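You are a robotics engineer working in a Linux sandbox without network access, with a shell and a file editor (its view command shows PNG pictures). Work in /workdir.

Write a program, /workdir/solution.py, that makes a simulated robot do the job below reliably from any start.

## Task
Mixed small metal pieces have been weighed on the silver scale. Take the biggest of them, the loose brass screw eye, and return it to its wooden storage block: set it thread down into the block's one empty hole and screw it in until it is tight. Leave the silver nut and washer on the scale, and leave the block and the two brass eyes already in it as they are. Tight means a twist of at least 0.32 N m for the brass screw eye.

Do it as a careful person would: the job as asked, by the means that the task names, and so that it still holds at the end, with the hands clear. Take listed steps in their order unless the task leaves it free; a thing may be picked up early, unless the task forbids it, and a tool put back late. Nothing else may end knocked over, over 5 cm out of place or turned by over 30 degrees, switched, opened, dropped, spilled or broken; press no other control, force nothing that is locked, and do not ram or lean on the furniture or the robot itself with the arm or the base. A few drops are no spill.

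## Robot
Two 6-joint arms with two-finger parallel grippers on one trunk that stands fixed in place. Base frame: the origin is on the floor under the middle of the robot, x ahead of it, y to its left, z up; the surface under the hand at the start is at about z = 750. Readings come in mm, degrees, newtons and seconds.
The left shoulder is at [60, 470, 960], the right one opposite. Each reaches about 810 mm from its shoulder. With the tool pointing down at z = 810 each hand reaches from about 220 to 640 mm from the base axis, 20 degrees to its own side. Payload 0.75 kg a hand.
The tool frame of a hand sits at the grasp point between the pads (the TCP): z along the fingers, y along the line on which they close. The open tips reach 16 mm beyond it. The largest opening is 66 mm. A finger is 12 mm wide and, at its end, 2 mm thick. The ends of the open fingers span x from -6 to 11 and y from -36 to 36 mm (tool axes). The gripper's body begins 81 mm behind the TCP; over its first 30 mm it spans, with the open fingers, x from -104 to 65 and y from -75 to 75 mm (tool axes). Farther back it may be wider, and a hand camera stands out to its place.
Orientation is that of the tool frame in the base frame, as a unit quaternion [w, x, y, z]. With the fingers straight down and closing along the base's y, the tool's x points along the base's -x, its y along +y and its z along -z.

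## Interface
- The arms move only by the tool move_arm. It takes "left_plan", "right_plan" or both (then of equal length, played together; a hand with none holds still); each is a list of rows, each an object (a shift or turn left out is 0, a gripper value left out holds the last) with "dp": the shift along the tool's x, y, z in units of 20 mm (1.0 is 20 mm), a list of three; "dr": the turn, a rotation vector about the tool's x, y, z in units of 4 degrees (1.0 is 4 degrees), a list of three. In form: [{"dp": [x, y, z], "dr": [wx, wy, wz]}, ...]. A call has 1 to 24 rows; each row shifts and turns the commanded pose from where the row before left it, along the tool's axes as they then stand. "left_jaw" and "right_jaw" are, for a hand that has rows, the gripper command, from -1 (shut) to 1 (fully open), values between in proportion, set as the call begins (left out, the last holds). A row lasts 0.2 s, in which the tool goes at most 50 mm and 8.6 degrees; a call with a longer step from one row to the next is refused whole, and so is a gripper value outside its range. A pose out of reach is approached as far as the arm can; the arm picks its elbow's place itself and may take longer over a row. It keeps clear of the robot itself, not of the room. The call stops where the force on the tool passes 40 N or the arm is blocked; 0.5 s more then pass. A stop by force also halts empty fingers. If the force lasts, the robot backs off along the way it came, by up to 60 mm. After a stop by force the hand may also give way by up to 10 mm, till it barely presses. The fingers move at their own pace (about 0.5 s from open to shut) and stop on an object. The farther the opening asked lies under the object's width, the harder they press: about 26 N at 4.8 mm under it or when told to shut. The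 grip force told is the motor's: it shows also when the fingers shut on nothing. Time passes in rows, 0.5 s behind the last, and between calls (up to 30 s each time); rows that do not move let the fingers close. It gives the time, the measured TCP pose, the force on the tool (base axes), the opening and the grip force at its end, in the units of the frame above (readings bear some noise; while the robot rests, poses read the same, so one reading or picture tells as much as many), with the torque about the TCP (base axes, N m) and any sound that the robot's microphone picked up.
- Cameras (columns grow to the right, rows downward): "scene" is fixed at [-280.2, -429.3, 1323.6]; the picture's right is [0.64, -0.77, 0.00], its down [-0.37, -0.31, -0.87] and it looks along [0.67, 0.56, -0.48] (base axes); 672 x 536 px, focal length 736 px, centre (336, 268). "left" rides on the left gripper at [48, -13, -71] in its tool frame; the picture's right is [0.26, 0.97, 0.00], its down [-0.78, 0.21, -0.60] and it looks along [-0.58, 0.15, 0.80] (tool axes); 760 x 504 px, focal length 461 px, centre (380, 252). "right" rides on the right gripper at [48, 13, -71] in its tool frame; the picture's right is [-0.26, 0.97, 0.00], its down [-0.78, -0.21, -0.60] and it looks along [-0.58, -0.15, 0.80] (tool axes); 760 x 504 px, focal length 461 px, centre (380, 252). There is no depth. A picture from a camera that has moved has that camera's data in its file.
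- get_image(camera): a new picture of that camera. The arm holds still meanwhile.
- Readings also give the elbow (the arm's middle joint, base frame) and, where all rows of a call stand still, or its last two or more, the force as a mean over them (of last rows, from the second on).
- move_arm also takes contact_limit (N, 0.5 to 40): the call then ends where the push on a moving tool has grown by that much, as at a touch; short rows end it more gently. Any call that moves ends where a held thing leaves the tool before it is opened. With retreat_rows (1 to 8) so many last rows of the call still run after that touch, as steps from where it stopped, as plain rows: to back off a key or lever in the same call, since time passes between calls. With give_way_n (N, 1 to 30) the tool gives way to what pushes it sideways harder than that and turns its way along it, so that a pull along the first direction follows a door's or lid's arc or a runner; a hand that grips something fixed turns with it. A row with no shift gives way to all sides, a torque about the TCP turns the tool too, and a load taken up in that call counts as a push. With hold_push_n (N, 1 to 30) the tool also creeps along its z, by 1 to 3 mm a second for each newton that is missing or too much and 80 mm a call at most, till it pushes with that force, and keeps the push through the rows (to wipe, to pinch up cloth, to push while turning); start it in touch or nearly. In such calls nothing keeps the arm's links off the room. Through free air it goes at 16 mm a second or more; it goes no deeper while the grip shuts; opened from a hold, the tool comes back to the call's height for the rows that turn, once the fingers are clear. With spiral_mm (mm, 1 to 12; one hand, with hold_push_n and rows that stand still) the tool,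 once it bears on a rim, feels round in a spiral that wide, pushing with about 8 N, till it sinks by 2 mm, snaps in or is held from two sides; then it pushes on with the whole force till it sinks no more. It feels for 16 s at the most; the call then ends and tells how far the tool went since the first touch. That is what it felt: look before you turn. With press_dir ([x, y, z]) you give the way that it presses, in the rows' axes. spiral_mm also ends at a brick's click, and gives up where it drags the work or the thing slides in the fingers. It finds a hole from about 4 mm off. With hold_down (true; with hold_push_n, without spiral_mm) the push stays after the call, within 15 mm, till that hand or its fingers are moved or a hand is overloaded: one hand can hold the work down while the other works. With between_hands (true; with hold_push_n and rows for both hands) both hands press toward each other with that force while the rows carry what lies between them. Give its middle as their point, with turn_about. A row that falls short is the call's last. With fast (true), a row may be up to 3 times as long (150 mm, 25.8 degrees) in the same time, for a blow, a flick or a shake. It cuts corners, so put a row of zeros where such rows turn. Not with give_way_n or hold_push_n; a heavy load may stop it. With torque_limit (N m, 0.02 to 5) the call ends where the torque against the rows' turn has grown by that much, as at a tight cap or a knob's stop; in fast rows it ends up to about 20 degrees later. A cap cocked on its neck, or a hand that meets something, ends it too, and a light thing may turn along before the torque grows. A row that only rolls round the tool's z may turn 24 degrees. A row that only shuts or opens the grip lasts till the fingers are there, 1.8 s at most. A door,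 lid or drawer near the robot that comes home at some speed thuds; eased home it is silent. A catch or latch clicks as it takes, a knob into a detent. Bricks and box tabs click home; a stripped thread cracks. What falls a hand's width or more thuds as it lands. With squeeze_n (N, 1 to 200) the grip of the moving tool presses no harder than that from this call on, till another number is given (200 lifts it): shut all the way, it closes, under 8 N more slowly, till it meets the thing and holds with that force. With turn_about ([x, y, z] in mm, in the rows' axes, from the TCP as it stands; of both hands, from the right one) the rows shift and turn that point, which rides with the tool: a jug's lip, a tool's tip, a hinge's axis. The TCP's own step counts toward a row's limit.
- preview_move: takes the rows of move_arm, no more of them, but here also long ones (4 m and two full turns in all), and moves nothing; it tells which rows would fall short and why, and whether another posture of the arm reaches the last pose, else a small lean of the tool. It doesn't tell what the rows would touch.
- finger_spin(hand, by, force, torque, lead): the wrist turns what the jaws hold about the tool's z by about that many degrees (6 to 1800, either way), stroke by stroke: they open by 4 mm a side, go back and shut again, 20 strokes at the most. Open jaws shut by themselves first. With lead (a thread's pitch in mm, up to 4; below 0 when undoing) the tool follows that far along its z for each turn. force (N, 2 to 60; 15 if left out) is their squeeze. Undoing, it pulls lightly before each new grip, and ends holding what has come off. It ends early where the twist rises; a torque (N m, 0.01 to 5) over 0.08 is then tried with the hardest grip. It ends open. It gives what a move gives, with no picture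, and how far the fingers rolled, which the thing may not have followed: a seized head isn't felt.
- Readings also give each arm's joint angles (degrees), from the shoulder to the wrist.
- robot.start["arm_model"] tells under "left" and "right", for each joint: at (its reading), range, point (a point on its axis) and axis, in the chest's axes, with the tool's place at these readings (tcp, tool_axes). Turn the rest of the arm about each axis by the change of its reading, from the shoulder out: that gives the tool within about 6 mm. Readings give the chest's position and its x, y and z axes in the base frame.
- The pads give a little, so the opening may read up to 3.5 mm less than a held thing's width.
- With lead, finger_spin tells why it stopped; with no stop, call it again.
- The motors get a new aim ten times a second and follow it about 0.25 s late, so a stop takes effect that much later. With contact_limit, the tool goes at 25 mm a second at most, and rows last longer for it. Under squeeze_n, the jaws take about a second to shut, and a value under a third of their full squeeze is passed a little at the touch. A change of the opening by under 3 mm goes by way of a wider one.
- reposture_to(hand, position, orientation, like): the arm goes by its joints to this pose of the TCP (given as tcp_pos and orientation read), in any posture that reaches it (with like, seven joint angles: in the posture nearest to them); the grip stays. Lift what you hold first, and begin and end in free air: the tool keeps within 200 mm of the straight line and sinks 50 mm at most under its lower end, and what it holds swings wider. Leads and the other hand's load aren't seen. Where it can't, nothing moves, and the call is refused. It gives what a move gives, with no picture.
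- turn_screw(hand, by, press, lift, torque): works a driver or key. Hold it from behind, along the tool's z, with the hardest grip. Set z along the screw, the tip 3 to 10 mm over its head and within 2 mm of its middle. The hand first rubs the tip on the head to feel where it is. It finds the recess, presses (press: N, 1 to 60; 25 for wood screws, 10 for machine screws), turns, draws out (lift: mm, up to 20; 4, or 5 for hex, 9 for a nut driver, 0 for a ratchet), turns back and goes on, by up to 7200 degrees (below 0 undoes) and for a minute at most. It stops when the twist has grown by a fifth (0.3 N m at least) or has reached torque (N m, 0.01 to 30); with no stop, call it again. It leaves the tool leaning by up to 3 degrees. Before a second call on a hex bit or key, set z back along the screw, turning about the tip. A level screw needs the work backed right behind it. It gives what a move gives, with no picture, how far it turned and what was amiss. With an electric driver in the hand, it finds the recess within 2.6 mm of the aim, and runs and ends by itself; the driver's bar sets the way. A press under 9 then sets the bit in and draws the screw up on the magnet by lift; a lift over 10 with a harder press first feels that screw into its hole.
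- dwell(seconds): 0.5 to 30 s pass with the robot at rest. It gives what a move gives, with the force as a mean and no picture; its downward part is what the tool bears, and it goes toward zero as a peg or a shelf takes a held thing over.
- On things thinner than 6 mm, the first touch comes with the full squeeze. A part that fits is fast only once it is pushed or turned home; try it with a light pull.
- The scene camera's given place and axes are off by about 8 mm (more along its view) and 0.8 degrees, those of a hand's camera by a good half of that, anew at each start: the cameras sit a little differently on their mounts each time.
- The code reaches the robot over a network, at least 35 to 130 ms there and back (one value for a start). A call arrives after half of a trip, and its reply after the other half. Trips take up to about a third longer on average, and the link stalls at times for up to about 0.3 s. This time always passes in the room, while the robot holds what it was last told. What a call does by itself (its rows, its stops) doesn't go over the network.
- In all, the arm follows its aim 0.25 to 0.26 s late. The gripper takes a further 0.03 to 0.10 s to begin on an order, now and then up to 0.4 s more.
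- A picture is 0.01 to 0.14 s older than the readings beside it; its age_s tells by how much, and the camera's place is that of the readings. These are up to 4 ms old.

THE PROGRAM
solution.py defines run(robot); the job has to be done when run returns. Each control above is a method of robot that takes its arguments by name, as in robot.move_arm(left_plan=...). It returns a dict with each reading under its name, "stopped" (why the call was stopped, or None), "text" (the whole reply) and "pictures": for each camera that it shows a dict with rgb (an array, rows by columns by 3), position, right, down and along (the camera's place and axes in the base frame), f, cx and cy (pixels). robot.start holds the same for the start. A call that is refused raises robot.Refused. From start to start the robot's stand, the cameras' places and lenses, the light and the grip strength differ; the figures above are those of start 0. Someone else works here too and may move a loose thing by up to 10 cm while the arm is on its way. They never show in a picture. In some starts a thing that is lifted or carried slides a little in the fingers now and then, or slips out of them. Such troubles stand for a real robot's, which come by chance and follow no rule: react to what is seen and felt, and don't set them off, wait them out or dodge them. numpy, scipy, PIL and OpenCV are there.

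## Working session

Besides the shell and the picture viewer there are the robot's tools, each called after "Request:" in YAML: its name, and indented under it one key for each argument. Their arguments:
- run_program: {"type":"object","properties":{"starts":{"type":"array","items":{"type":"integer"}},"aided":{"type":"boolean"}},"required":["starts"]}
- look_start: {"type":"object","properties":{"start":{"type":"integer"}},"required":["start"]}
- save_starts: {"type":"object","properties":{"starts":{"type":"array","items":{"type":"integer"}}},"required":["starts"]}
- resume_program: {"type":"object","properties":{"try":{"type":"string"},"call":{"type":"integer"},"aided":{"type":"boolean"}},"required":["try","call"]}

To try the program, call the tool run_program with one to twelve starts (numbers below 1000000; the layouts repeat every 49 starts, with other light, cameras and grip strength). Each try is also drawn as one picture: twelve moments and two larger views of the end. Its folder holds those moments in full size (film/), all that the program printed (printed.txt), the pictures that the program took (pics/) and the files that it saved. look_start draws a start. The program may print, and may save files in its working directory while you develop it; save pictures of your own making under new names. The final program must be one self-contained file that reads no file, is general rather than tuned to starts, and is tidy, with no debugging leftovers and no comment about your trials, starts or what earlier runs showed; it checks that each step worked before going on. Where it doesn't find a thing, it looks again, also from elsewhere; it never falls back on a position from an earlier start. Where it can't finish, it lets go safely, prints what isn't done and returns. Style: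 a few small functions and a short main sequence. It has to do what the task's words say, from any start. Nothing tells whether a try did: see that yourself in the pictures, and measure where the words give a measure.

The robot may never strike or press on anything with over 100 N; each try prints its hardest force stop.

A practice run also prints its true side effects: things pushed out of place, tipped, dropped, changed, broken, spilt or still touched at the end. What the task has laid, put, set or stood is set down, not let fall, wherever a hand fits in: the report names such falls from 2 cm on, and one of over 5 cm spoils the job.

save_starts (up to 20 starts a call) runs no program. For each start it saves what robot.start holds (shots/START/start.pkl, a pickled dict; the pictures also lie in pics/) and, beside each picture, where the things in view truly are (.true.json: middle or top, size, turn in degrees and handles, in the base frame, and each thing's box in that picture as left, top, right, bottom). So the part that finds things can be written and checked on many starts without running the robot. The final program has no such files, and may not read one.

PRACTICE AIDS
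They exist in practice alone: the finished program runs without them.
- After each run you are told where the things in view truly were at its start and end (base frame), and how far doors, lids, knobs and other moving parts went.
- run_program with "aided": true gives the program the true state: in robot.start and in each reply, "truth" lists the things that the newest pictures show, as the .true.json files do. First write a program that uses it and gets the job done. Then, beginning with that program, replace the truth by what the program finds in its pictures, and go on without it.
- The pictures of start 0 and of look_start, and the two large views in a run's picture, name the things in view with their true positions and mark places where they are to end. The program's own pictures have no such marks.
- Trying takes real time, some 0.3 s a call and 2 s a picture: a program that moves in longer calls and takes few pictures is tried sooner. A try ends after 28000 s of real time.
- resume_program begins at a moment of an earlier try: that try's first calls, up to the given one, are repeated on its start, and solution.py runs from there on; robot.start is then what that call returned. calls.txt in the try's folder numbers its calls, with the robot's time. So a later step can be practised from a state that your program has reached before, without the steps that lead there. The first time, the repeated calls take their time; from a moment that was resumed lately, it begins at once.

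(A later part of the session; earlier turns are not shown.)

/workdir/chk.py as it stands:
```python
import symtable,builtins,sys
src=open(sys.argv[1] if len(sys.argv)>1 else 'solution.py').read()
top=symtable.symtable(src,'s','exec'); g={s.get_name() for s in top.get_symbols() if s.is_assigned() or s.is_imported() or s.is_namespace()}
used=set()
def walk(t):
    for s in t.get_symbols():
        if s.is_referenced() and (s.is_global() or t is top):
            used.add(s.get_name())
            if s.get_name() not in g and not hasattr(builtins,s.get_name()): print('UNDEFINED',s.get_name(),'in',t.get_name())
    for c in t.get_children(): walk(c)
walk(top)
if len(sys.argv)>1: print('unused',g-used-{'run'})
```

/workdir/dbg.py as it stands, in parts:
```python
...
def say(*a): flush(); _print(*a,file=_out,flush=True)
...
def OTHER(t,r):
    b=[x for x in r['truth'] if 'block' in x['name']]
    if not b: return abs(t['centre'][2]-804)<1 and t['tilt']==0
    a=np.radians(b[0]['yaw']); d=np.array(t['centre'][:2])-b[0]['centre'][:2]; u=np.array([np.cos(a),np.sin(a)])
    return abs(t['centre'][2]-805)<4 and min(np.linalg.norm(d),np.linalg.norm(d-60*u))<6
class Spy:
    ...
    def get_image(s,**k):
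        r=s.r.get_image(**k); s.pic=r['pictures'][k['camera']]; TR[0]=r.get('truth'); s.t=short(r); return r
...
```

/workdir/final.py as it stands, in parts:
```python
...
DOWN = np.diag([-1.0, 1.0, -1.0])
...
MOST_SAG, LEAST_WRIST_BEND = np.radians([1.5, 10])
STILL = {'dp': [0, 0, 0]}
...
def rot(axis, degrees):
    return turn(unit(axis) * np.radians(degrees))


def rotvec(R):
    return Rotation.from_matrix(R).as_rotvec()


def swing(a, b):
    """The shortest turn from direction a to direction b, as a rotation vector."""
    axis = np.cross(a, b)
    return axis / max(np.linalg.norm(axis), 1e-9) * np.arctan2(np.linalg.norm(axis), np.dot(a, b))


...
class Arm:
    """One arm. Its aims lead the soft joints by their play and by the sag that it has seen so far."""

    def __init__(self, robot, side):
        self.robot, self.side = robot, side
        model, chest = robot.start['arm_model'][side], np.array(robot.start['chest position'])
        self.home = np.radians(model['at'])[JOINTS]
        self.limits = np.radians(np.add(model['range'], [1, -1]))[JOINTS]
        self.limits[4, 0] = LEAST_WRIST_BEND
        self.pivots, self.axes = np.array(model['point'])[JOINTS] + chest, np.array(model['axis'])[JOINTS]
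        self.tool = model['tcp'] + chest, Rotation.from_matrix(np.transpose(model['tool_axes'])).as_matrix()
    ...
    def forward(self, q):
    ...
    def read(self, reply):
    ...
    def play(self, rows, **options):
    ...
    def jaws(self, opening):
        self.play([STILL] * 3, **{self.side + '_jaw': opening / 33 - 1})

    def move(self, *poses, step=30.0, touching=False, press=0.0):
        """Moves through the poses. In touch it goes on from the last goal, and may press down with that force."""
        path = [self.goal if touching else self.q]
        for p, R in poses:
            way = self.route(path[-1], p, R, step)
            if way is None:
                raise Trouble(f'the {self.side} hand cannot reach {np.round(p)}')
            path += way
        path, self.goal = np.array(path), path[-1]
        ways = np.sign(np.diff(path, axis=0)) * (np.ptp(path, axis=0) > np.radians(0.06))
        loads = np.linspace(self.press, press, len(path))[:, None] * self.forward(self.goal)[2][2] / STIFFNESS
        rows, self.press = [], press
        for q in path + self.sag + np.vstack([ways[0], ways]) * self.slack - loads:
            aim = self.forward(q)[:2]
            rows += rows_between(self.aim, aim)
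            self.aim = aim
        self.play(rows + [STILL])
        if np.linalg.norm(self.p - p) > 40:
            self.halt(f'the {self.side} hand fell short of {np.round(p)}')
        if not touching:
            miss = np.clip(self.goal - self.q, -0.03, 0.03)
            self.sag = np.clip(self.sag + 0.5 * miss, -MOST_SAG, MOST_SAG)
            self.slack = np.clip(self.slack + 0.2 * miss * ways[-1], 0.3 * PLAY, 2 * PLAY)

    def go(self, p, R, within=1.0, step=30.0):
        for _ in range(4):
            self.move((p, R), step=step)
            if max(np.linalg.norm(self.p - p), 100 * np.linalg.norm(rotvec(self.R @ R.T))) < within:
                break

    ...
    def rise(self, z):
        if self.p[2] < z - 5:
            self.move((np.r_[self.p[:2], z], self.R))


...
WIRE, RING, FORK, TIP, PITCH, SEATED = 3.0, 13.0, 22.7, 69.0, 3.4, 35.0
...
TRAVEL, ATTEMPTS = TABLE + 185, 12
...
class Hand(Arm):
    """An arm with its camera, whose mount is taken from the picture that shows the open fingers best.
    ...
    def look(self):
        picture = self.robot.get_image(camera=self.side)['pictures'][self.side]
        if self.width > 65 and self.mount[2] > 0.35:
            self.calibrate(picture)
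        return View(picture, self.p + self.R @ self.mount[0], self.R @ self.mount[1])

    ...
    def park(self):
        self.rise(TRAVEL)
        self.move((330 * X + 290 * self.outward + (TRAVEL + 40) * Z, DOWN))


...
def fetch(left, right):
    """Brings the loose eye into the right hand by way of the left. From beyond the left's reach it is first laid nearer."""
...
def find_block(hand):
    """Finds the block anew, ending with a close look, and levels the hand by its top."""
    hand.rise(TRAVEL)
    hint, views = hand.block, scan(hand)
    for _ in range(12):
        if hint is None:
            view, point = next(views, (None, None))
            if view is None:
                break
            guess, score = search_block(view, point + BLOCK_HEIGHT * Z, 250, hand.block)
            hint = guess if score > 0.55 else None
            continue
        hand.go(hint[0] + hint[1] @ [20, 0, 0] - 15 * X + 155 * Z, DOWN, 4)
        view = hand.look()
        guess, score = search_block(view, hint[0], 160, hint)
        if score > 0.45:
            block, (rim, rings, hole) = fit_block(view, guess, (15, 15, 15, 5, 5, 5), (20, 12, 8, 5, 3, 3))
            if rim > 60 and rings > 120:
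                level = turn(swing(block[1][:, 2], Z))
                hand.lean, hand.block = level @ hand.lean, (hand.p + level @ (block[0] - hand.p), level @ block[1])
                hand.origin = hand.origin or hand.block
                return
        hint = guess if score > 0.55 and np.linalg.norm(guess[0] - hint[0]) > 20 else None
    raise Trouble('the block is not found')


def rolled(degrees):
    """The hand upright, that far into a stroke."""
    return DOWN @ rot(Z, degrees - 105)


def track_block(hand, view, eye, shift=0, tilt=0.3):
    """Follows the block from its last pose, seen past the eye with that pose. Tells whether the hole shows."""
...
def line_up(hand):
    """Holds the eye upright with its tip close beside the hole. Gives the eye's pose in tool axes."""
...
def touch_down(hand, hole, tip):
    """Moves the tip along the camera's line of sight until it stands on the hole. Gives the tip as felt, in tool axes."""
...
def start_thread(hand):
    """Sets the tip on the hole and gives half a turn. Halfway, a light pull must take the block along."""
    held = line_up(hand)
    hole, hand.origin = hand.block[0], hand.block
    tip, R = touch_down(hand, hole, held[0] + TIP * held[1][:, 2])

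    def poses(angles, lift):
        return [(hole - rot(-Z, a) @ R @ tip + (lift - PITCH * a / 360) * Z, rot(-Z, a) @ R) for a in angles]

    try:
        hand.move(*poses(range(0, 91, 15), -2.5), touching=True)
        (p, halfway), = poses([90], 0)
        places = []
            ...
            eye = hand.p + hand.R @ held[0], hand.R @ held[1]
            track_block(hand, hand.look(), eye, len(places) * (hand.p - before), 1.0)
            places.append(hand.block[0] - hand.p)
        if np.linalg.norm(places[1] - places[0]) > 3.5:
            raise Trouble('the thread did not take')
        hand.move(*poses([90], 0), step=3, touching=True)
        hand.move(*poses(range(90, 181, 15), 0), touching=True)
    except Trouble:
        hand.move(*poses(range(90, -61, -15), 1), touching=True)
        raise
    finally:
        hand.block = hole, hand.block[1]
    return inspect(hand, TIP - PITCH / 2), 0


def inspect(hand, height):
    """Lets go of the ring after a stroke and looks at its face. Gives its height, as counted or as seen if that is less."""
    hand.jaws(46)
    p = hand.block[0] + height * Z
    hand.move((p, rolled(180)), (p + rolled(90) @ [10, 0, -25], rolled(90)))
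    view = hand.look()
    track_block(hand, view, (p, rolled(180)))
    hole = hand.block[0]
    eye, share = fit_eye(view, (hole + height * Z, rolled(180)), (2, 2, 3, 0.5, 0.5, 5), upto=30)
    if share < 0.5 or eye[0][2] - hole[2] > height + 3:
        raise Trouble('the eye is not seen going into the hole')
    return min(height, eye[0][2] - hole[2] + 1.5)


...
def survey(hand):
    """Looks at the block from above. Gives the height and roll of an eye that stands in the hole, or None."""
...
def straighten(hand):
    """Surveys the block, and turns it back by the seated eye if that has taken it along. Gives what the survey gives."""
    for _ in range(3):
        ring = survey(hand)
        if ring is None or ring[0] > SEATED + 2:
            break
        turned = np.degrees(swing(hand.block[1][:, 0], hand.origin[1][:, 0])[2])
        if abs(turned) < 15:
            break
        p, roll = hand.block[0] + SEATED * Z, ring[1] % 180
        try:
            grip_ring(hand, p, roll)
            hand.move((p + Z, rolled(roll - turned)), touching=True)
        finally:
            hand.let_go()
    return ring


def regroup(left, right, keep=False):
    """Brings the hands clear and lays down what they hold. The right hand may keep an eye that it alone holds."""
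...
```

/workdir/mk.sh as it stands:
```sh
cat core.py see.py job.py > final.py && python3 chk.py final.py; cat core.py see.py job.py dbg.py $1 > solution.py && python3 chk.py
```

View /workdir/v/m.png

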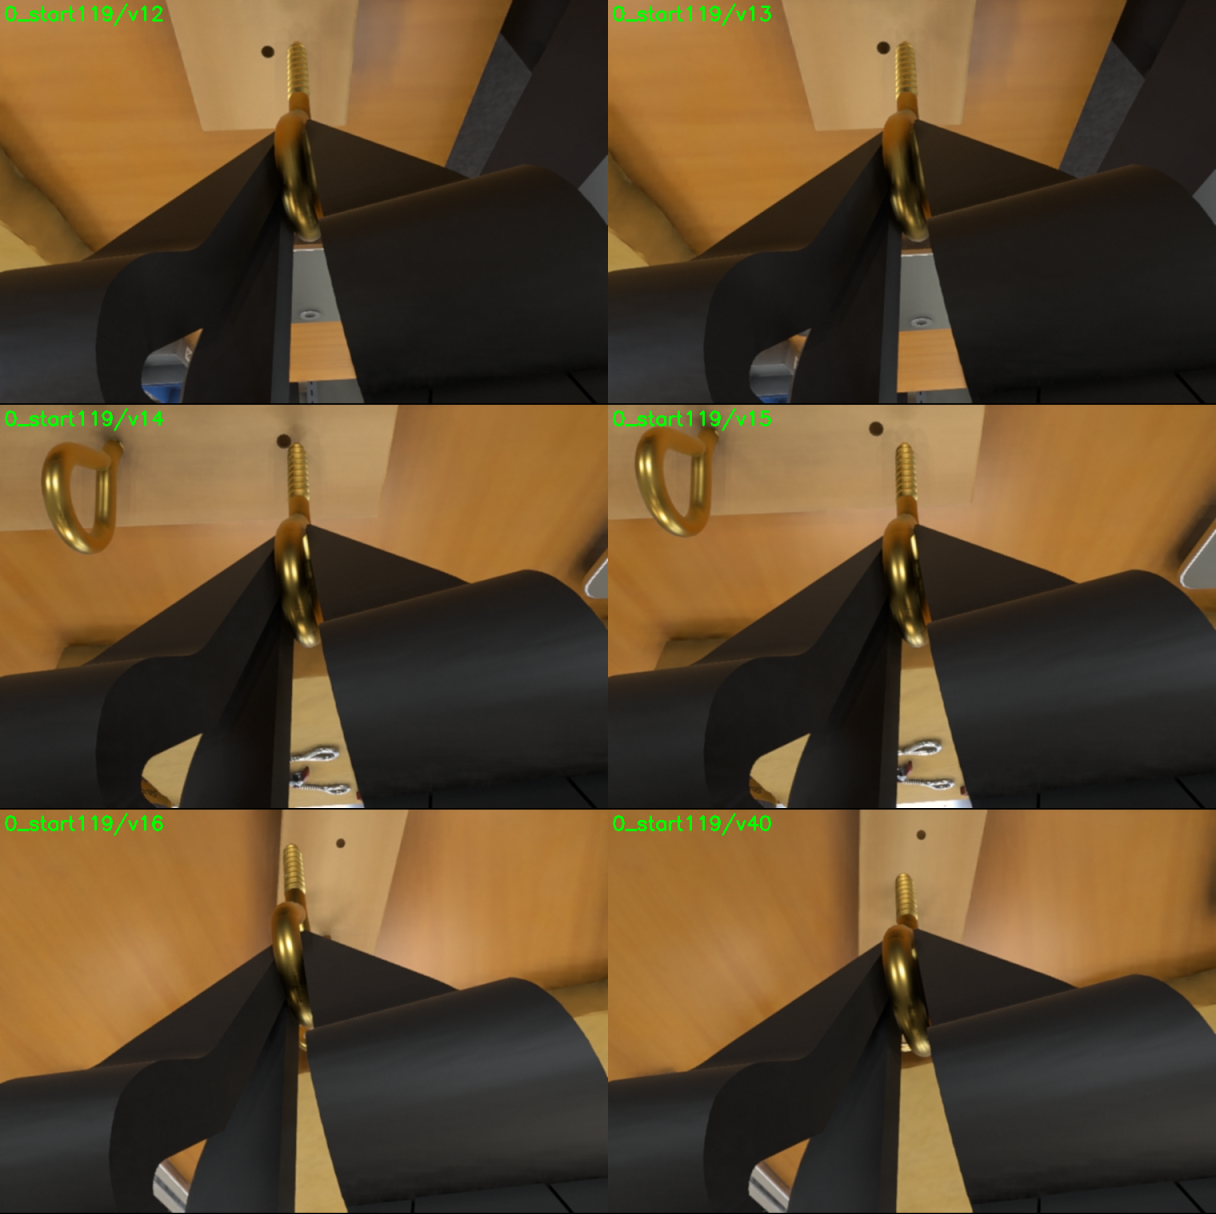

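```bash
cd /workdir && grep -n "" runs/040_start113/dbg.txt | sed -n '/start_thread (/,$p' | grep "SAG\|shut\|fit_block" | awk '/shut/{print prev; print} /SAG T/{print} {prev=$0}' | cut -c1-200 | sed 's/slack/s/;s/miss/m/'
```

```text
93:  SAG m [0.01, -0.79, 0.35, 0.47, -0.19, -0.35] s [1.35, 1.11, 0.6, 1.05, 1.2, 1.3] m [-0.01, 0.03, -0.1, 0.07, 0.24, -0.09] q [57.4, 30.3, 85.1, 0.3, 66.6, -47.7]
94:      shut r 5.2 [310.7 -76.  860.8] [2.  2.7 7.9]
96:  SAG T [0.01, -0.79, 0.35, 0.47, -0.19, -0.35] s [1.35, 1.11, 0.6, 1.05, 1.2, 1.3] m [-0.07, -0.06, 0.01, 0.06, 0.11, 0.01] q [57.4, 30.5, 85.1, 0.4, 66.4, 132.1]
105:  SAG m [-0.14, -0.91, 0.15, 0.6, -0.03, -0.72] s [1.1, 1.07, 0.66, 0.43, 1.17, 1.66] m [-0.0, -0.02, -0.04, 0.07, 0.12, 0.17] q [57.3, 30.5, 85.1, 0.3, 66.5, -48.0]
106:      shut r 5.1 [310.7 -75.7 860.4] [ 8.6 13.8 -0.3]
108:  SAG T [-0.14, -0.91, 0.15, 0.6, -0.03, -0.72] s [1.1, 1.07, 0.66, 0.43, 1.17, 1.66] m [-0.1, 0.17, -0.15, -0.04, 0.27, 0.44] q [57.4, 30.5, 85.3, 0.4, 66.1, 131.6]
118:  SAG m [-0.14, -0.93, 0.06, 0.57, 0.21, -0.82] s [0.88, 1.03, 0.82, 0.89, 1.9, 1.25] m [0.02, 0.07, -0.07, 0.06, 0.06, -0.38] q [57.3, 30.6, 85.1, 0.3, 66.4, -47.4]
119:      shut r 5.2 [311.  -76.4 858.2] [10.4 15.4  0.5]
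121:  SAG T [-0.14, -0.93, 0.06, 0.57, 0.21, -0.82] s [0.88, 1.03, 0.82, 0.89, 1.9, 1.25] m [-0.09, 0.12, -0.09, -0.16, 0.27, 0.25] q [57.4, 30.7, 85.3, 0.6, 65.8, 131.8]
129:  SAG m [-0.21, -0.89, -0.18, 0.51, 0.33, -0.79] s [0.81, 1.04, 1.19, 0.98, 2.0, 1.93] m [-0.02, -0.05, 0.16, -0.07, -0.16, 0.2] q [57.4, 30.8, 85.1, 0.4, 66.3, -48.0]
130:      shut r 5.1 [310.8 -76.3 855.4] [ 3.9  6.2 -1.4]
132:  SAG T [-0.21, -0.89, -0.18, 0.51, 0.33, -0.79] s [0.81, 1.04, 1.19, 0.98, 2.0, 1.93] m [-0.03, 0.06, -0.24, -0.17, 0.37, 0.57] q [57.3, 30.9, 85.6, 0.6, 65.4, 131.5]
141:  SAG m [-0.11, -0.96, -0.49, 0.49, 0.82, -0.71] s [0.79, 1.06, 0.94, 0.82, 1.61, 1.71] m [0.04, 0.05, -0.03, -0.07, 0.05, -0.14] q [57.3, 30.8, 85.5, 0.4, 65.8, -47.7]
142:      shut r 4.9 [311.1 -76.6 855.1] [-0.8 -3.1  0.1]
144:  SAG T [-0.11, -0.96, -0.49, 0.49, 0.82, -0.71] s [0.79, 1.06, 0.94, 0.82, 1.61, 1.71] m [-0.11, -0.1, 0.22, 0.07, -0.06, 0.38] q [57.4, 31.1, 85.3, 0.3, 65.6, 131.7]
154:  SAG m [-0.15, -1.06, -0.68, 0.32, 0.84, -0.57] s [0.94, 1.03, 0.79, 1.08, 0.65, 1.32] m [0.03, 0.11, -0.02, -0.05, 0.09, -0.0] q [57.2, 31.0, 85.4, 0.4, 65.5, -47.9]
155:      shut r 5.3 [311.8 -76.1 853.9] [ 6.5  8.2 -0.6]
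157:  SAG T [-0.15, -1.06, -0.68, 0.32, 0.84, -0.57] s [0.94, 1.03, 0.79, 1.08, 0.65, 1.32] m [-0.12, 0.25, -0.17, 0.23, 0.43, 0.05] q [57.4, 31.0, 85.7, 0.2, 64.9, 132.0]
165:  SAG m [-0.22, -0.92, -0.79, 0.46, 1.09, -0.78] s [1.04, 1.05, 0.82, 0.66, 1.65, 1.73] m [-0.01, 0.03, -0.01, -0.05, 0.16, -0.03] q [57.2, 31.4, 85.3, 0.4, 65.3, -48.0]
166:      shut r 5.1 [312.8 -75.8 851. ] [ 6.5 10.3  2.2]
168:  SAG T [-0.22, -0.92, -0.79, 0.46, 1.09, -0.78] s [1.04, 1.05, 0.82, 0.66, 1.65, 1.73] m [-0.03, -0.04, 0.12, -0.04, 0.22, 0.34] q [57.2, 31.5, 85.4, 0.5, 64.9, 131.7]
176:  SAG m [-0.17, -1.24, -0.75, 0.53, 1.17, -0.76] s [0.86, 1.08, 1.13, 0.43, 1.52, 1.35] m [0.0, -0.09, 0.05, -0.06, 0.11, -0.02] q [57.2, 31.7, 85.2, 0.4, 65.2, -48.0]
177:      shut r 5.0 [312.5 -75.8 849.3] [11.7 17.3 -0.5]
179:  SAG T [-0.17, -1.24, -0.75, 0.53, 1.17, -0.76] s [0.86, 1.08, 1.13, 0.43, 1.52, 1.35] m [-0.01, 0.19, -0.15, 0.09, 0.24, 0.31] q [57.2, 31.4, 85.7, 0.3, 64.7, 131.7]
189:  SAG m [-0.13, -1.14, -0.79, 0.59, 1.47, -0.81] s [0.9, 1.02, 1.02, 0.65, 1.98, 1.03] m [0.03, 0.09, -0.18, 0.05, 0.03, -0.05] q [57.1, 31.5, 85.7, 0.3, 65.0, -48.0]
190:      shut r 5.3 [313.1 -77.3 847.9] [-3.4 -3.8 -0.8]
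192:  SAG T [-0.13, -1.14, -0.79, 0.59, 1.47, -0.81] s [0.9, 1.02, 1.02, 0.65, 1.98, 1.03] m [-0.07, -0.11, 0.17, -0.19, 0.02, 0.28] q [57.2, 31.8, 85.6, 0.6, 64.6, 131.7]
202:  SAG m [-0.11, -1.37, -0.68, 0.65, 1.5, -0.74] s [0.87, 0.96, 0.83, 0.56, 1.23, 1.76] m [-0.0, -0.03, -0.14, 0.06, 0.11, 0.08] q [57.2, 31.8, 85.8, 0.3, 64.6, -48.1]
203:      shut r 5.2 [312.4 -77.1 845.4] [ 0.5 -0.5  0.1]
205:  SAG T [-0.11, -1.37, -0.68, 0.65, 1.5, -0.74] s [0.87, 0.96, 0.83, 0.56, 1.23, 1.76] m [-0.0, -0.11, 0.05, -0.07, 0.01, 0.23] q [57.2, 32.0, 85.8, 0.5, 64.4, 131.7]
214:  SAG m [-0.05, -1.43, -0.59, 0.49, 1.43, -0.82] s [0.82, 0.95, 0.85, 0.71, 1.06, 1.56] m [0.05, -0.08, 0.18, -0.2, -0.14, -0.16] q [57.1, 31.8, 85.9, 0.5, 64.5, -47.9]
215:      shut r 5.0 [312.7 -77.4 844.2] [ 7.1 10.2  3.4]
217:  SAG T [-0.05, -1.43, -0.59, 0.49, 1.43, -0.82] s [0.82, 0.95, 0.85, 0.71, 1.06, 1.56] m [-0.02, -0.15, 0.32, 0.2, -0.12, 0.09] q [57.2, 32.1, 85.8, 0.2, 64.2, 131.9]
227:  SAG m [0.04, -1.5, -0.95, 0.64, 1.5, -0.68] s [0.8, 1.01, 0.67, 0.3, 2.0, 1.47] m [0.08, -0.03, -0.2, -0.19, 0.3, 0.11] q [57.0, 32.1, 86.1, 0.5, 63.9, -48.3]
228:      shut r 5.0 [313.2 -77.7 841.7] [6.  9.1 0.1]
230:  SAG T [0.04, -1.5, -0.95, 0.64, 1.5, -0.68] s [0.8, 1.01, 0.67, 0.3, 2.0, 1.47] m [-0.01, -0.18, 0.07, -0.04, 0.4, 0.28] q [57.1, 32.3, 86.0, 0.5, 63.5, 131.6]
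240:  SAG m [0.16, -1.5, -1.07, 0.61, 1.5, -0.56] s [0.82, 1.01, 0.78, 0.3, 2.0, 1.73] m [0.03, -0.08, -0.02, -0.01, 0.75, -0.01] q [57.1, 32.4, 85.9, 0.4, 63.3, -48.1]
241:      shut r 5.3 [314.1 -75.3 840.5] [ 0.8  0.  -2.6]
243:  SAG T [0.16, -1.5, -1.07, 0.61, 1.5, -0.56] s [0.82, 1.01, 0.78, 0.3, 2.0, 1.73] m [0.07, -0.16, 0.15, 0.36, 0.39, 0.01] q [57.1, 32.5, 85.9, 0.1, 63.3, 131.9]
253:  SAG m [0.1, -1.5, -0.95, 0.98, 1.5, -0.89] s [0.75, 1.11, 0.89, 1.3, 2.0, 2.0] m [-0.05, -0.27, 0.17, 0.11, 0.72, 0.0] q [57.1, 33.1, 85.1, 0.2, 63.3, -48.2]
254:      shut r 5.2 [314.8 -72.4 837.7] [ 5.2  8.2 -1.7]
256:  SAG T [0.1, -1.5, -0.95, 0.98, 1.5, -0.89] s [0.75, 1.11, 0.89, 1.3, 2.0, 2.0] m [0.0, -0.06, -0.2, -0.14, 0.91, 0.27] q [57.1, 32.8, 86.0, 0.6, 62.6, 131.6]
266:  SAG m [0.19, -1.5, -1.2, 0.89, 1.5, -1.01] s [0.8, 1.21, 0.88, 1.39, 2.0, 1.9] m [0.01, -0.24, 0.05, -0.02, 0.72, -0.03] q [57.4, 33.5, 84.8, 0.4, 63.4, -47.8]
267:      shut r 5.4 [314.2 -69.9 836.2] [ 5.2  8.4 -0.3]
269:  SAG T [0.19, -1.5, -1.2, 0.89, 1.5, -1.01] s [0.8, 1.21, 0.88, 1.39, 2.0, 1.9] m [0.02, -0.14, -0.05, -0.11, 1.06, 0.6] q [57.3, 33.2, 85.7, 0.5, 62.4, 131.5]
279:  SAG m [0.07, -1.5, -1.36, 0.86, 1.5, -0.96] s [0.79, 1.25, 1.03, 1.36, 2.0, 1.65] m [-0.02, -0.1, -0.04, 0.04, 1.35, 0.07] q [57.5, 33.8, 84.4, 0.3, 62.7, -47.8]
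280:      shut r 5.5 [316.1 -66.9 835.1] [ 4.7  9.9 -1.7]
282:  SAG T [0.07, -1.5, -1.36, 0.86, 1.5, -0.96] s [0.79, 1.25, 1.03, 1.36, 2.0, 1.65] m [0.13, 0.0, -0.11, 0.16, 1.2, 0.17] q [57.2, 33.4, 85.4, 0.3, 62.2, 132.0]
292:  SAG m [0.05, -1.5, -1.5, 0.9, 1.5, -0.86] s [0.72, 1.23, 0.94, 1.11, 2.0, 0.94] m [0.02, -0.23, -0.14, 0.04, 1.47, 0.53] q [57.3, 34.6, 83.8, 0.3, 62.7, -48.4]
293:      shut r 5.5 [318.  -65.3 832.2] [ 5.4  7.9 -2.6]
295:  SAG T [0.05, -1.5, -1.5, 0.9, 1.5, -0.86] s [0.72, 1.23, 0.94, 1.11, 2.0, 0.94] m [0.06, -0.21, 0.02, 0.17, 1.38, 0.19] q [57.3, 34.1, 84.7, 0.3, 62.1, 132.0]
305:  SAG m [0.13, -1.5, -1.5, 0.96, 1.5, -0.99] s [0.66, 1.23, 1.09, 0.3, 2.0, 0.61] m [0.02, -0.17, -0.15, 0.05, 1.65, 0.11] q [57.4, 35.1, 83.0, 0.3, 62.7, -47.9]
306:      shut r 5.1 [319.4 -62.4 830.9] [ 1.7  1.9 -2.9]
308:  SAG T [0.13, -1.5, -1.5, 0.96, 1.5, -0.99] s [0.66, 1.23, 1.09, 0.3, 2.0, 0.61] m [-0.01, -0.3, 0.14, 0.16, 1.24, 0.03] q [57.5, 34.8, 83.9, 0.3, 62.3, 132.2]
318:  SAG m [0.1, -1.5, -0.79, 0.99, 1.5, -1.05] s [0.75, 1.14, 1.44, 0.3, 2.0, 0.3] m [-0.09, -0.1, -0.09, 0.2, 1.62, -0.08] q [57.6, 37.3, 82.9, 0.2, 60.6, -47.6]
319:      shut r 5.0 [318.8 -60.6 812.4] [ 7.5 13.3  0.3]
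322:  SAG T [0.1, -1.5, -0.79, 0.99, 1.5, -1.05] s [0.75, 1.14, 1.44, 0.3, 2.0, 0.3] m [0.23, 0.14, -0.19, 0.3, 1.01, 0.93] q [57.3, 37.2, 83.1, 0.1, 60.8, 131.3]
333:  SAG m [0.15, -1.5, -1.15, 1.05, 1.5, -1.26] s [0.55, 0.96, 1.06, 0.43, 2.0, 0.7] m [0.04, -0.05, 0.21, 0.06, 1.28, -0.2] q [57.4, 37.8, 81.3, 0.3, 61.6, -47.6]
334:      shut r 5.7 [323.4 -56.4 814.9] [-1.2 -2.6  3.6]
337:  SAG T [0.15, -1.5, -1.15, 1.05, 1.5, -1.26] s [0.55, 0.96, 1.06, 0.43, 2.0, 0.7] m [0.08, -0.14, 0.24, -0.13, 1.38, 0.12] q [57.3, 38.1, 81.4, 0.5, 61.2, -36.9]
```

```bash
cd /workdir && cat > exp22.py <<'EOF'
def _run(robot):
    h=Hand(robot,'right'); l=Hand(robot,'left'); l.park()
    P=np.array([310,-70,900.])
    h.go(P,rolled(0))
    def rep(tag): say(tag,np.round(h.p-P,1),np.degrees(rotvec(h.told@rolled(0).T)).round(2).tolist(),np.degrees(h.q).round(2).tolist())
    rep('0')
    say(h.reply['text'])
    for i in range(6):
        h.play([{'dr':[0,0,180/23/4]}]*23+[STILL]); h.play([{'dr':[0,0,-180/23/4]}]*23+[STILL]); rep('pure')
    def frozen(*poses,**k):
        s,k_=h.sag.copy(),h.slack.copy(); h.move(*poses,**k); h.sag,h.slack=s,k_
    for i in range(6):
        frozen((P,rolled(90)),(P,rolled(180))); frozen((P,rolled(90)),(P,rolled(0))); rep('move')
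    for i in range(5):
        h.jaws(0); h.jaws(46); rep('jaws')
    for i in range(6):
        frozen((P+25*Z,rolled(0))); frozen((P,rolled(0))); rep('lift')
    for i in range(6):
        frozen((P,rolled(90)),(P,rolled(180)),touching=True); frozen((P,rolled(180)),(P+rolled(90)@[10,0,-25],rolled(90))); frozen((P+15*Z,rolled(0))); frozen((P,rolled(0)),step=10); rep('cycle')
EOF
sh mk.sh exp22.py
```

```text
unused set()
```

Request:
run_program:
  starts: [113]
  aided: true

```text
start 113: the program ran to its end; ended at 272 s after 93 calls; force stops 0; side effects: none; picture: runs/041_start113/film.png
truly, at the start (base frame, mm): test block middle [310.0, -130.0, 772.0], turned -90.0 degrees; brass screw eye middle [310.0, -190.0, 804.0], turned -90.0 degrees; brass screw eye middle [310.0, -130.0, 804.0], turned -90.0 degrees; brass screw eye middle [330.0, 191.0, 771.0], turned -95.0 degrees; parts scale tare button middle [244.0, 155.0, 769.0], slid to -0.0 (shut 0.0, open 2.0); parts scale middle [330.0, 210.0, 759.0], turned -90.0 degrees; nut middle [390.0, 250.0, 772.0], turned -90.0 degrees; washer middle [290.0, 265.0, 769.0], turned -90.0 degrees; screw eye middle [646.0, -66.0, 793.0], turned -74.0 degrees; clamp lever middle [709.0, -82.0, 796.0], turned to -0.0 degrees (shut 0.0, open 27.0); spring clamp middle [708.0, -66.0, 796.0], turned 1.0 degrees; spring clamp middle [647.0, 41.0, 796.0], turned 60.0 degrees; clamp lever middle [662.0, 33.0, 796.0], turned to -0.0 degrees (shut 0.0, open 27.0); foam pad middle [685.0, 8.0, 770.0]; clamp tray middle [512.0, 410.0, 766.0], turned -90.0 degrees
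truly, at the end (base frame, mm): test block middle [310.0, -130.0, 772.0], turned -90.0 degrees; brass screw eye middle [310.0, -130.0, 804.0], turned -90.0 degrees; brass screw eye middle [310.0, -190.0, 804.0], turned -90.0 degrees; washer middle [290.0, 265.0, 769.0], turned -90.0 degrees; nut middle [390.0, 250.0, 772.0], turned -90.0 degrees; parts scale middle [330.0, 210.0, 759.0], turned -90.0 degrees; brass screw eye middle [330.0, 191.0, 771.0], turned -95.0 degrees; parts scale tare button middle [244.0, 155.0, 769.0], slid to -0.0 (shut 0.0, open 2.0); clamp tray middle [512.0, 410.0, 766.0], turned -90.0 degrees; spring clamp middle [647.0, 41.0, 796.0], turned 60.0 degrees; clamp lever middle [662.0, 33.0, 796.0], turned to -0.0 degrees (shut 0.0, open 27.0); eye tray middle [512.0, 565.0, 766.0], turned -90.0 degrees; foam pad middle [685.0, 8.0, 770.0]; screw eye middle [725.0, 44.0, 793.0], turned -109.0 degrees
truly, parts that move: parts scale tare button slides from 0 (shut) to 2 (open) mm: -0 at the start, -0 to -0 on the way, -0 at the end; clamp lever turns from 0 (shut) to 27 (open) degrees: -0 at the start, -0 to -0 on the way, -0 at the end; clamp lever turns from 0 (shut) to 27 (open) degrees: -0 at the start, -0 to -0 on the way, -0 at the end; clamp lever turns from 0 (shut) to 27 (open) degrees: -0 at the start, -0 to -0 on the way, -0 at the end
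```

```bash
cd /workdir && grep -v " r T " runs/041_start113/dbg.txt | cut -c1-220
```

```text
0 [-0.7 -0.2 -0.4] [-0.18, 0.14, -0.05] [58.06, 27.05, 82.61, -0.01, 70.61, -46.94]
time: 10.0
left_tcp_pos: [328.0, 291.0, 975.8]
left_orientation: [-0.003, 0.001, 1.0, -0.003]
left_wrist_force: [7.8, -6.4, 0.0]
left_wrist_torque: [0.24, 0.22, -0.01]
left_gripper_width: 66.0
left_grasp_force: 0.0
left_joint angles: [33.5, -4.5, 0.0, 111.6, 0.4, 73.0, 33.2]
left_elbow: [88.5, 449.4, 1265.1]
right_tcp_pos: [309.3, -70.2, 899.6]
right_orientation: [0.002, 0.793, -0.609, 0.0]
right_wrist_force: [2.9, 5.5, -7.4]
right_wrist_torque: [0.26, -0.28, 0.02]
right_gripper_width: 66.0
right_grasp_force: 0.0
right_joint angles: [58.0, 27.0, 0.0, 82.6, 0.1, 70.6, -47.0]
right_elbow: [160.3, -308.7, 1196.7]
right joints allow a turn about the tool's z of: [220.0, -120.0]
chest position: [0.1, -0.0, 960.1]
chest axes: [[1.0, 0.0, 0.0], [0.0, 1.0, 0.0], [0.0, 0.0, 1.0]]
pure [-0.2  0.9  4.6] [0.5, -0.1, -0.05] [58.01, 26.48, 82.54, 0.16, 70.54, -47.04]
pure [-0.2  0.3  5.7] [0.66, -0.08, -0.05] [57.92, 26.24, 82.73, 0.27, 70.48, -47.16]
pure [0.4 0.9 8. ] [0.87, -0.38, -0.21] [57.96, 26.03, 82.61, 0.12, 70.47, -46.91]
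pure [0.6 1.3 8.9] [1.12, -0.43, -0.37] [57.93, 25.9, 82.64, 0.21, 70.33, -46.81]
pure [0.4 1.3 9.5] [1.12, -0.42, -0.05] [57.95, 25.84, 82.62, 0.22, 70.41, -47.11]
pure [ 0.4  1.  10.8] [1.12, -0.42, -0.3] [57.93, 25.72, 82.57, 0.21, 70.59, -46.88]
move [ 0.1 -0.5  1.8] [0.18, -0.14, -0.05] [57.97, 26.64, 82.85, -0.05, 70.33, -47.0]
move [ 0.  -0.8  1.1] [0.09, -0.07, -0.05] [57.96, 26.7, 82.89, -0.04, 70.34, -47.02]
move [-0.9  0.5  0.1] [0.25, -0.05, -0.05] [58.09, 26.8, 82.92, 0.07, 70.08, -46.92]
move [-0.4 -0.2  0.8] [0.16, 0.02, -0.05] [57.99, 26.77, 82.84, 0.08, 70.32, -47.03]
move [-0.3  0.4  0.6] [0.34, -0.12, -0.05] [58.03, 26.74, 82.93, 0.05, 70.03, -46.98]
move [ 0.4  0.2 -0.5] [0.27, -0.21, -0.46] [57.99, 26.86, 82.95, -0.07, 69.9, -46.57]
      shut r 0.0 [309.9 -70.  898.9] [6.5 9.9 3.2]
jaws [-0.3 -0.3 -1.2] [0.25, -0.05, -0.05] [57.98, 26.82, 83.15, 0.07, 69.83, -47.04]
      shut r 0.0 [310.1 -70.4 898.8] [2.1 0.2 0.2]
jaws [ 0.  -0.2 -1.4] [0.27, -0.21, -0.05] [58.01, 26.81, 83.21, -0.07, 69.68, -46.96]
      shut r 0.0 [309.8 -69.9 898.5] [3.7 5.7 2. ]
jaws [-0.4  0.4 -1.6] [0.57, -0.01, -0.05] [57.95, 26.79, 83.29, 0.29, 69.48, -47.15]
      shut r 0.3 [310.1 -70.  898.3] [2.1 4.5 0.6]
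jaws [ 0.   0.2 -1.8] [0.43, -0.19, -0.05] [57.99, 26.82, 83.27, 0.04, 69.48, -47.02]
      shut r 0.0 [310.1 -70.5 897.8] [3.  4.2 1.3]
jaws [-0.1 -0.2 -2.3] [0.43, -0.19, -0.05] [57.97, 26.78, 83.44, 0.04, 69.36, -47.04]
lift [-0.1  0.1 -1.2] [0.16, 0.02, -0.14] [57.98, 26.98, 82.89, 0.08, 70.05, -46.95]
lift [-0.4  0.  -0.6] [0.25, -0.05, -0.14] [58.01, 26.82, 83.03, 0.07, 69.95, -46.92]
lift [-0.3 -0.2 -0.7] [0.18, -0.14, -0.14] [58.03, 26.81, 83.07, -0.06, 69.94, -46.85]
lift [ 0.   0.6 -0.7] [0.25, -0.05, -0.14] [58.01, 26.96, 82.82, 0.07, 70.03, -46.92]
lift [ 0.1  1.4 -1.2] [0.07, 0.09, -0.05] [58.04, 27.28, 82.39, 0.09, 70.37, -46.99]
lift [-0.2  0.8 -0.6] [0.16, 0.02, -0.05] [58.03, 27.04, 82.67, 0.08, 70.21, -46.99]
cycle [ 0.1  0.9 -1.9] [0.07, 0.09, -0.3] [58.01, 27.24, 82.59, 0.09, 70.2, -46.77]
cycle [ 0.3  0.5 -1.3] [-0.09, 0.07, -0.21] [58.0, 27.24, 82.47, -0.02, 70.45, -46.82]
cycle [ 0.2  0.7 -0.6] [0.18, -0.14, -0.46] [58.04, 26.99, 82.74, -0.06, 70.08, -46.52]
cycle [ 1.1  0.2 -0.5] [0.34, -0.12, -0.46] [57.87, 26.92, 82.85, 0.05, 69.93, -46.73]
cycle [ 1.3  0.9 -0.3] [0.09, -0.07, -0.3] [57.94, 27.19, 82.35, -0.04, 70.39, -46.79]
cycle [ 1.3  0.6 -0.3] [0.09, -0.07, -0.62] [57.92, 27.14, 82.43, -0.04, 70.36, -46.49]
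```

```bash
cd /workdir && mkdir -p old/v039 && cp core.py see.py job.py final.py old/v039/ && python3 - <<'EOF'
import re
s=open('core.py').read()
a='''        for q in path + self.sag + np.vstack([ways[0], ways]) * self.slack - loads:
            aim = self.forward(q)[:2]
'''
b='''        leads = path + self.sag + np.vstack([ways[0], ways]) * self.slack - loads
        for q in leads:
            aim = self.forward(q)[:2]
'''
assert a in s; s=s.replace(a,b)
a='''            self.sag = np.clip(self.sag + 0.5 * miss, -MOST_SAG, MOST_SAG)
'''
b='''            sag = self.sag + 0.5 * miss
            self.sag = np.clip(sag, -MOST_SAG, MOST_SAG)
            self.aim = self.forward(leads[-1] + self.sag - sag)[:2]
'''
assert a in s; s=s.replace(a,b)
a='''    """One arm. Its aims lead the soft joints by their play and by the sag that it has seen so far."""'''
b='''    """One arm. Its aims lead the soft joints by their play and by the sag that it has seen so far.
    A miss beyond any sag is taken for a drift of the aim itself."""'''
assert a in s; s=s.replace(a,b)
open('core.py','w').write(s)

s=open('job.py').read()
a='''        hand.go(hint[0] + hint[1] @ [20, 0, 0] - 15 * X + 155 * Z, DOWN, 4)
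'''
b='''        askew = np.degrees(swing(Y, hint[1][:, 0])[2])
        R = rot(Z, np.clip((askew + 90) % 180 - 90, -60, 60)) @ DOWN
        hand.go(hint[0] + 20 * hint[1][:, 0] + 15 * R[:, 0] + 155 * Z, R, 4)
'''
assert a in s; s=s.replace(a,b)
a='''    hole, hand.origin = hand.block[0], hand.block
'''
b='''    hole = hand.block[0]
    if np.linalg.norm(hole - hand.origin[0]) > 20:
        hand.origin = hand.block
'''
assert a in s; s=s.replace(a,b)
a='poses(range(90, -61, -15), 1)'; assert a in s; s=s.replace(a,'poses(range(90, -61, -15), 8)')
a='ring[1] % 180'; assert a in s; s=s.replace(a,'(ring[1] + 40) % 180 - 40')
open('job.py','w').write(s)
EOF
cat exp20.py
```

```text
import inspect as _i
def truth_eye(hand):
    t=hand.robot.get_image(camera='right')['truth']; r=dict(truth=t)
    b=[x for x in t if 'block' in x['name']][0]; e=[x for x in t if 'brass' in x['name'] and not OTHER(x,r)][0]
    return b,e
def trial(hand,var):
    held=line_up(hand); hole=hand.block[0]
    tip,R=touch_down(hand,hole,held[0]+TIP*held[1][:,2])
    b,e=truth_eye(hand); out=f"{var} in-hand {np.degrees(np.arccos(held[1][2,2])):.0f} z{e['centre'][2]:.0f} t{e['tilt']}"
    def poses(angles, lift):
        return [(hole - rot(-Z, a) @ R @ tip + (lift - PITCH * a / 360) * Z, rot(-Z, a) @ R) for a in angles]
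    f=lambda v: ','.join(f'{x:.0f}' for x in v)
    if var=='A':
        hand.move(*poses(range(0,91,15),-2.5),touching=True); out+=' '+f(hand.p-poses([90],0)[0][0])
    else:
        aside=np.zeros(3)
        for p,Rk in poses(range(0,91,15),0):
            hand.move((p-aside-2.5*Z,Rk),touching=True); out+=' '+f(hand.p-p)
            aside=np.clip(aside+0.5*(hand.p-p),[-3,-3,0],3)
    (p,halfway),=poses([90],0); places=[]
    for pull in ([0,0,0],[3,5,6]):
        before=hand.p; hand.move((p+pull,halfway),step=3,touching=True)
        eye=hand.p+hand.R@held[0],hand.R@held[1]
        track_block(hand,hand.look(),eye,len(places)*(hand.p-before),1.0); places.append(hand.block[0]-hand.p)
    d=np.linalg.norm(places[1]-places[0]); b,e=truth_eye(hand)
    say('|',out,f"d{d:.1f} bt{b['tilt']}",'TOOK' if d<3.5 else 'MISS')
    hand.move(*poses([90],0),step=3,touching=True)
    hand.move(*poses(range(90,-61,-15),1),touching=True); hand.block=hole,hand.block[1]
def run(robot):
    robot=Spy(robot); L,A=Hand(robot,'left'),Hand(robot,'right')
    try:
        regroup(L,A); survey(A); fetch(L,A)
        for var in 'ABBAABBA':
            find_block(A)
            try: trial(A,var)
            except Trouble as t: say('|',var,t)
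    except Exception as t: say('|',repr(t))
```

```bash
cd /workdir && cat > exp23.py <<'EOF'
def truth_eye(hand):
    t=hand.robot.get_image(camera='right')['truth']; r=dict(truth=t)
    b=[x for x in t if 'block' in x['name']][0]; e=[x for x in t if 'brass' in x['name'] and not OTHER(x,r)][0]
    return b,e
def trial(hand,off):
    held=line_up(hand); hole=hand.block[0]+off
    tip,R=touch_down(hand,hole,held[0]+TIP*held[1][:,2])
    b,e=truth_eye(hand); out=f"off{np.linalg.norm(off):.0f} in-hand {np.degrees(np.arccos(held[1][2,2])):.0f} z{e['centre'][2]:.0f} t{e['tilt']} yaw{b['yaw']}"
    def poses(angles, lift):
        return [(hole - rot(-Z, a) @ R @ tip + (lift - PITCH * a / 360) * Z, rot(-Z, a) @ R) for a in angles]
    hand.move(*poses(range(0,91,15),-2.5),touching=True)
    (p,halfway),=poses([90],0); places=[]
    for pull in ([0,0,0],[3,5,6]):
        before=hand.p; hand.move((p+pull,halfway),step=3,touching=True)
        eye=hand.p+hand.R@held[0],hand.R@held[1]
        track_block(hand,hand.look(),eye,len(places)*(hand.p-before),1.0); places.append(hand.block[0]-hand.p)
    d=np.linalg.norm(places[1]-places[0]); b,e=truth_eye(hand)
    out+=f" d{d:.1f} "+('TOOK' if d<3.5 else 'MISS')
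    hand.move(*poses(range(90,-61,-15),8),touching=True); hand.block=hole-off,hand.block[1]
    tz=hand.torque[2]; b,e=truth_eye(hand); out+=f" -> tz{tz} yaw{b['yaw']} bt{b['tilt']} w{hand.width}"
    hand.rise(TRAVEL); hand.move((hand.p,DOWN)); b,e=truth_eye(hand)
    say('|',out,f"up: yaw{b['yaw']} {b['centre']} w{hand.width}")
def run(robot):
    robot=Spy(robot); L,A=Hand(robot,'left'),Hand(robot,'right')
    try:
        regroup(L,A); survey(A); fetch(L,A)
        for off in ([0,0,0],[0,4.5,0],[0,0,0],[4.5,0,0],[0,0,0],[0,0,0]):
            find_block(A)
            try: trial(A,np.array(off,float))
            except Trouble as t: say('|',t)
    except Exception as t: say('|',repr(t))
EOF
sh mk.sh exp23.py
```

```text
unused set()
```

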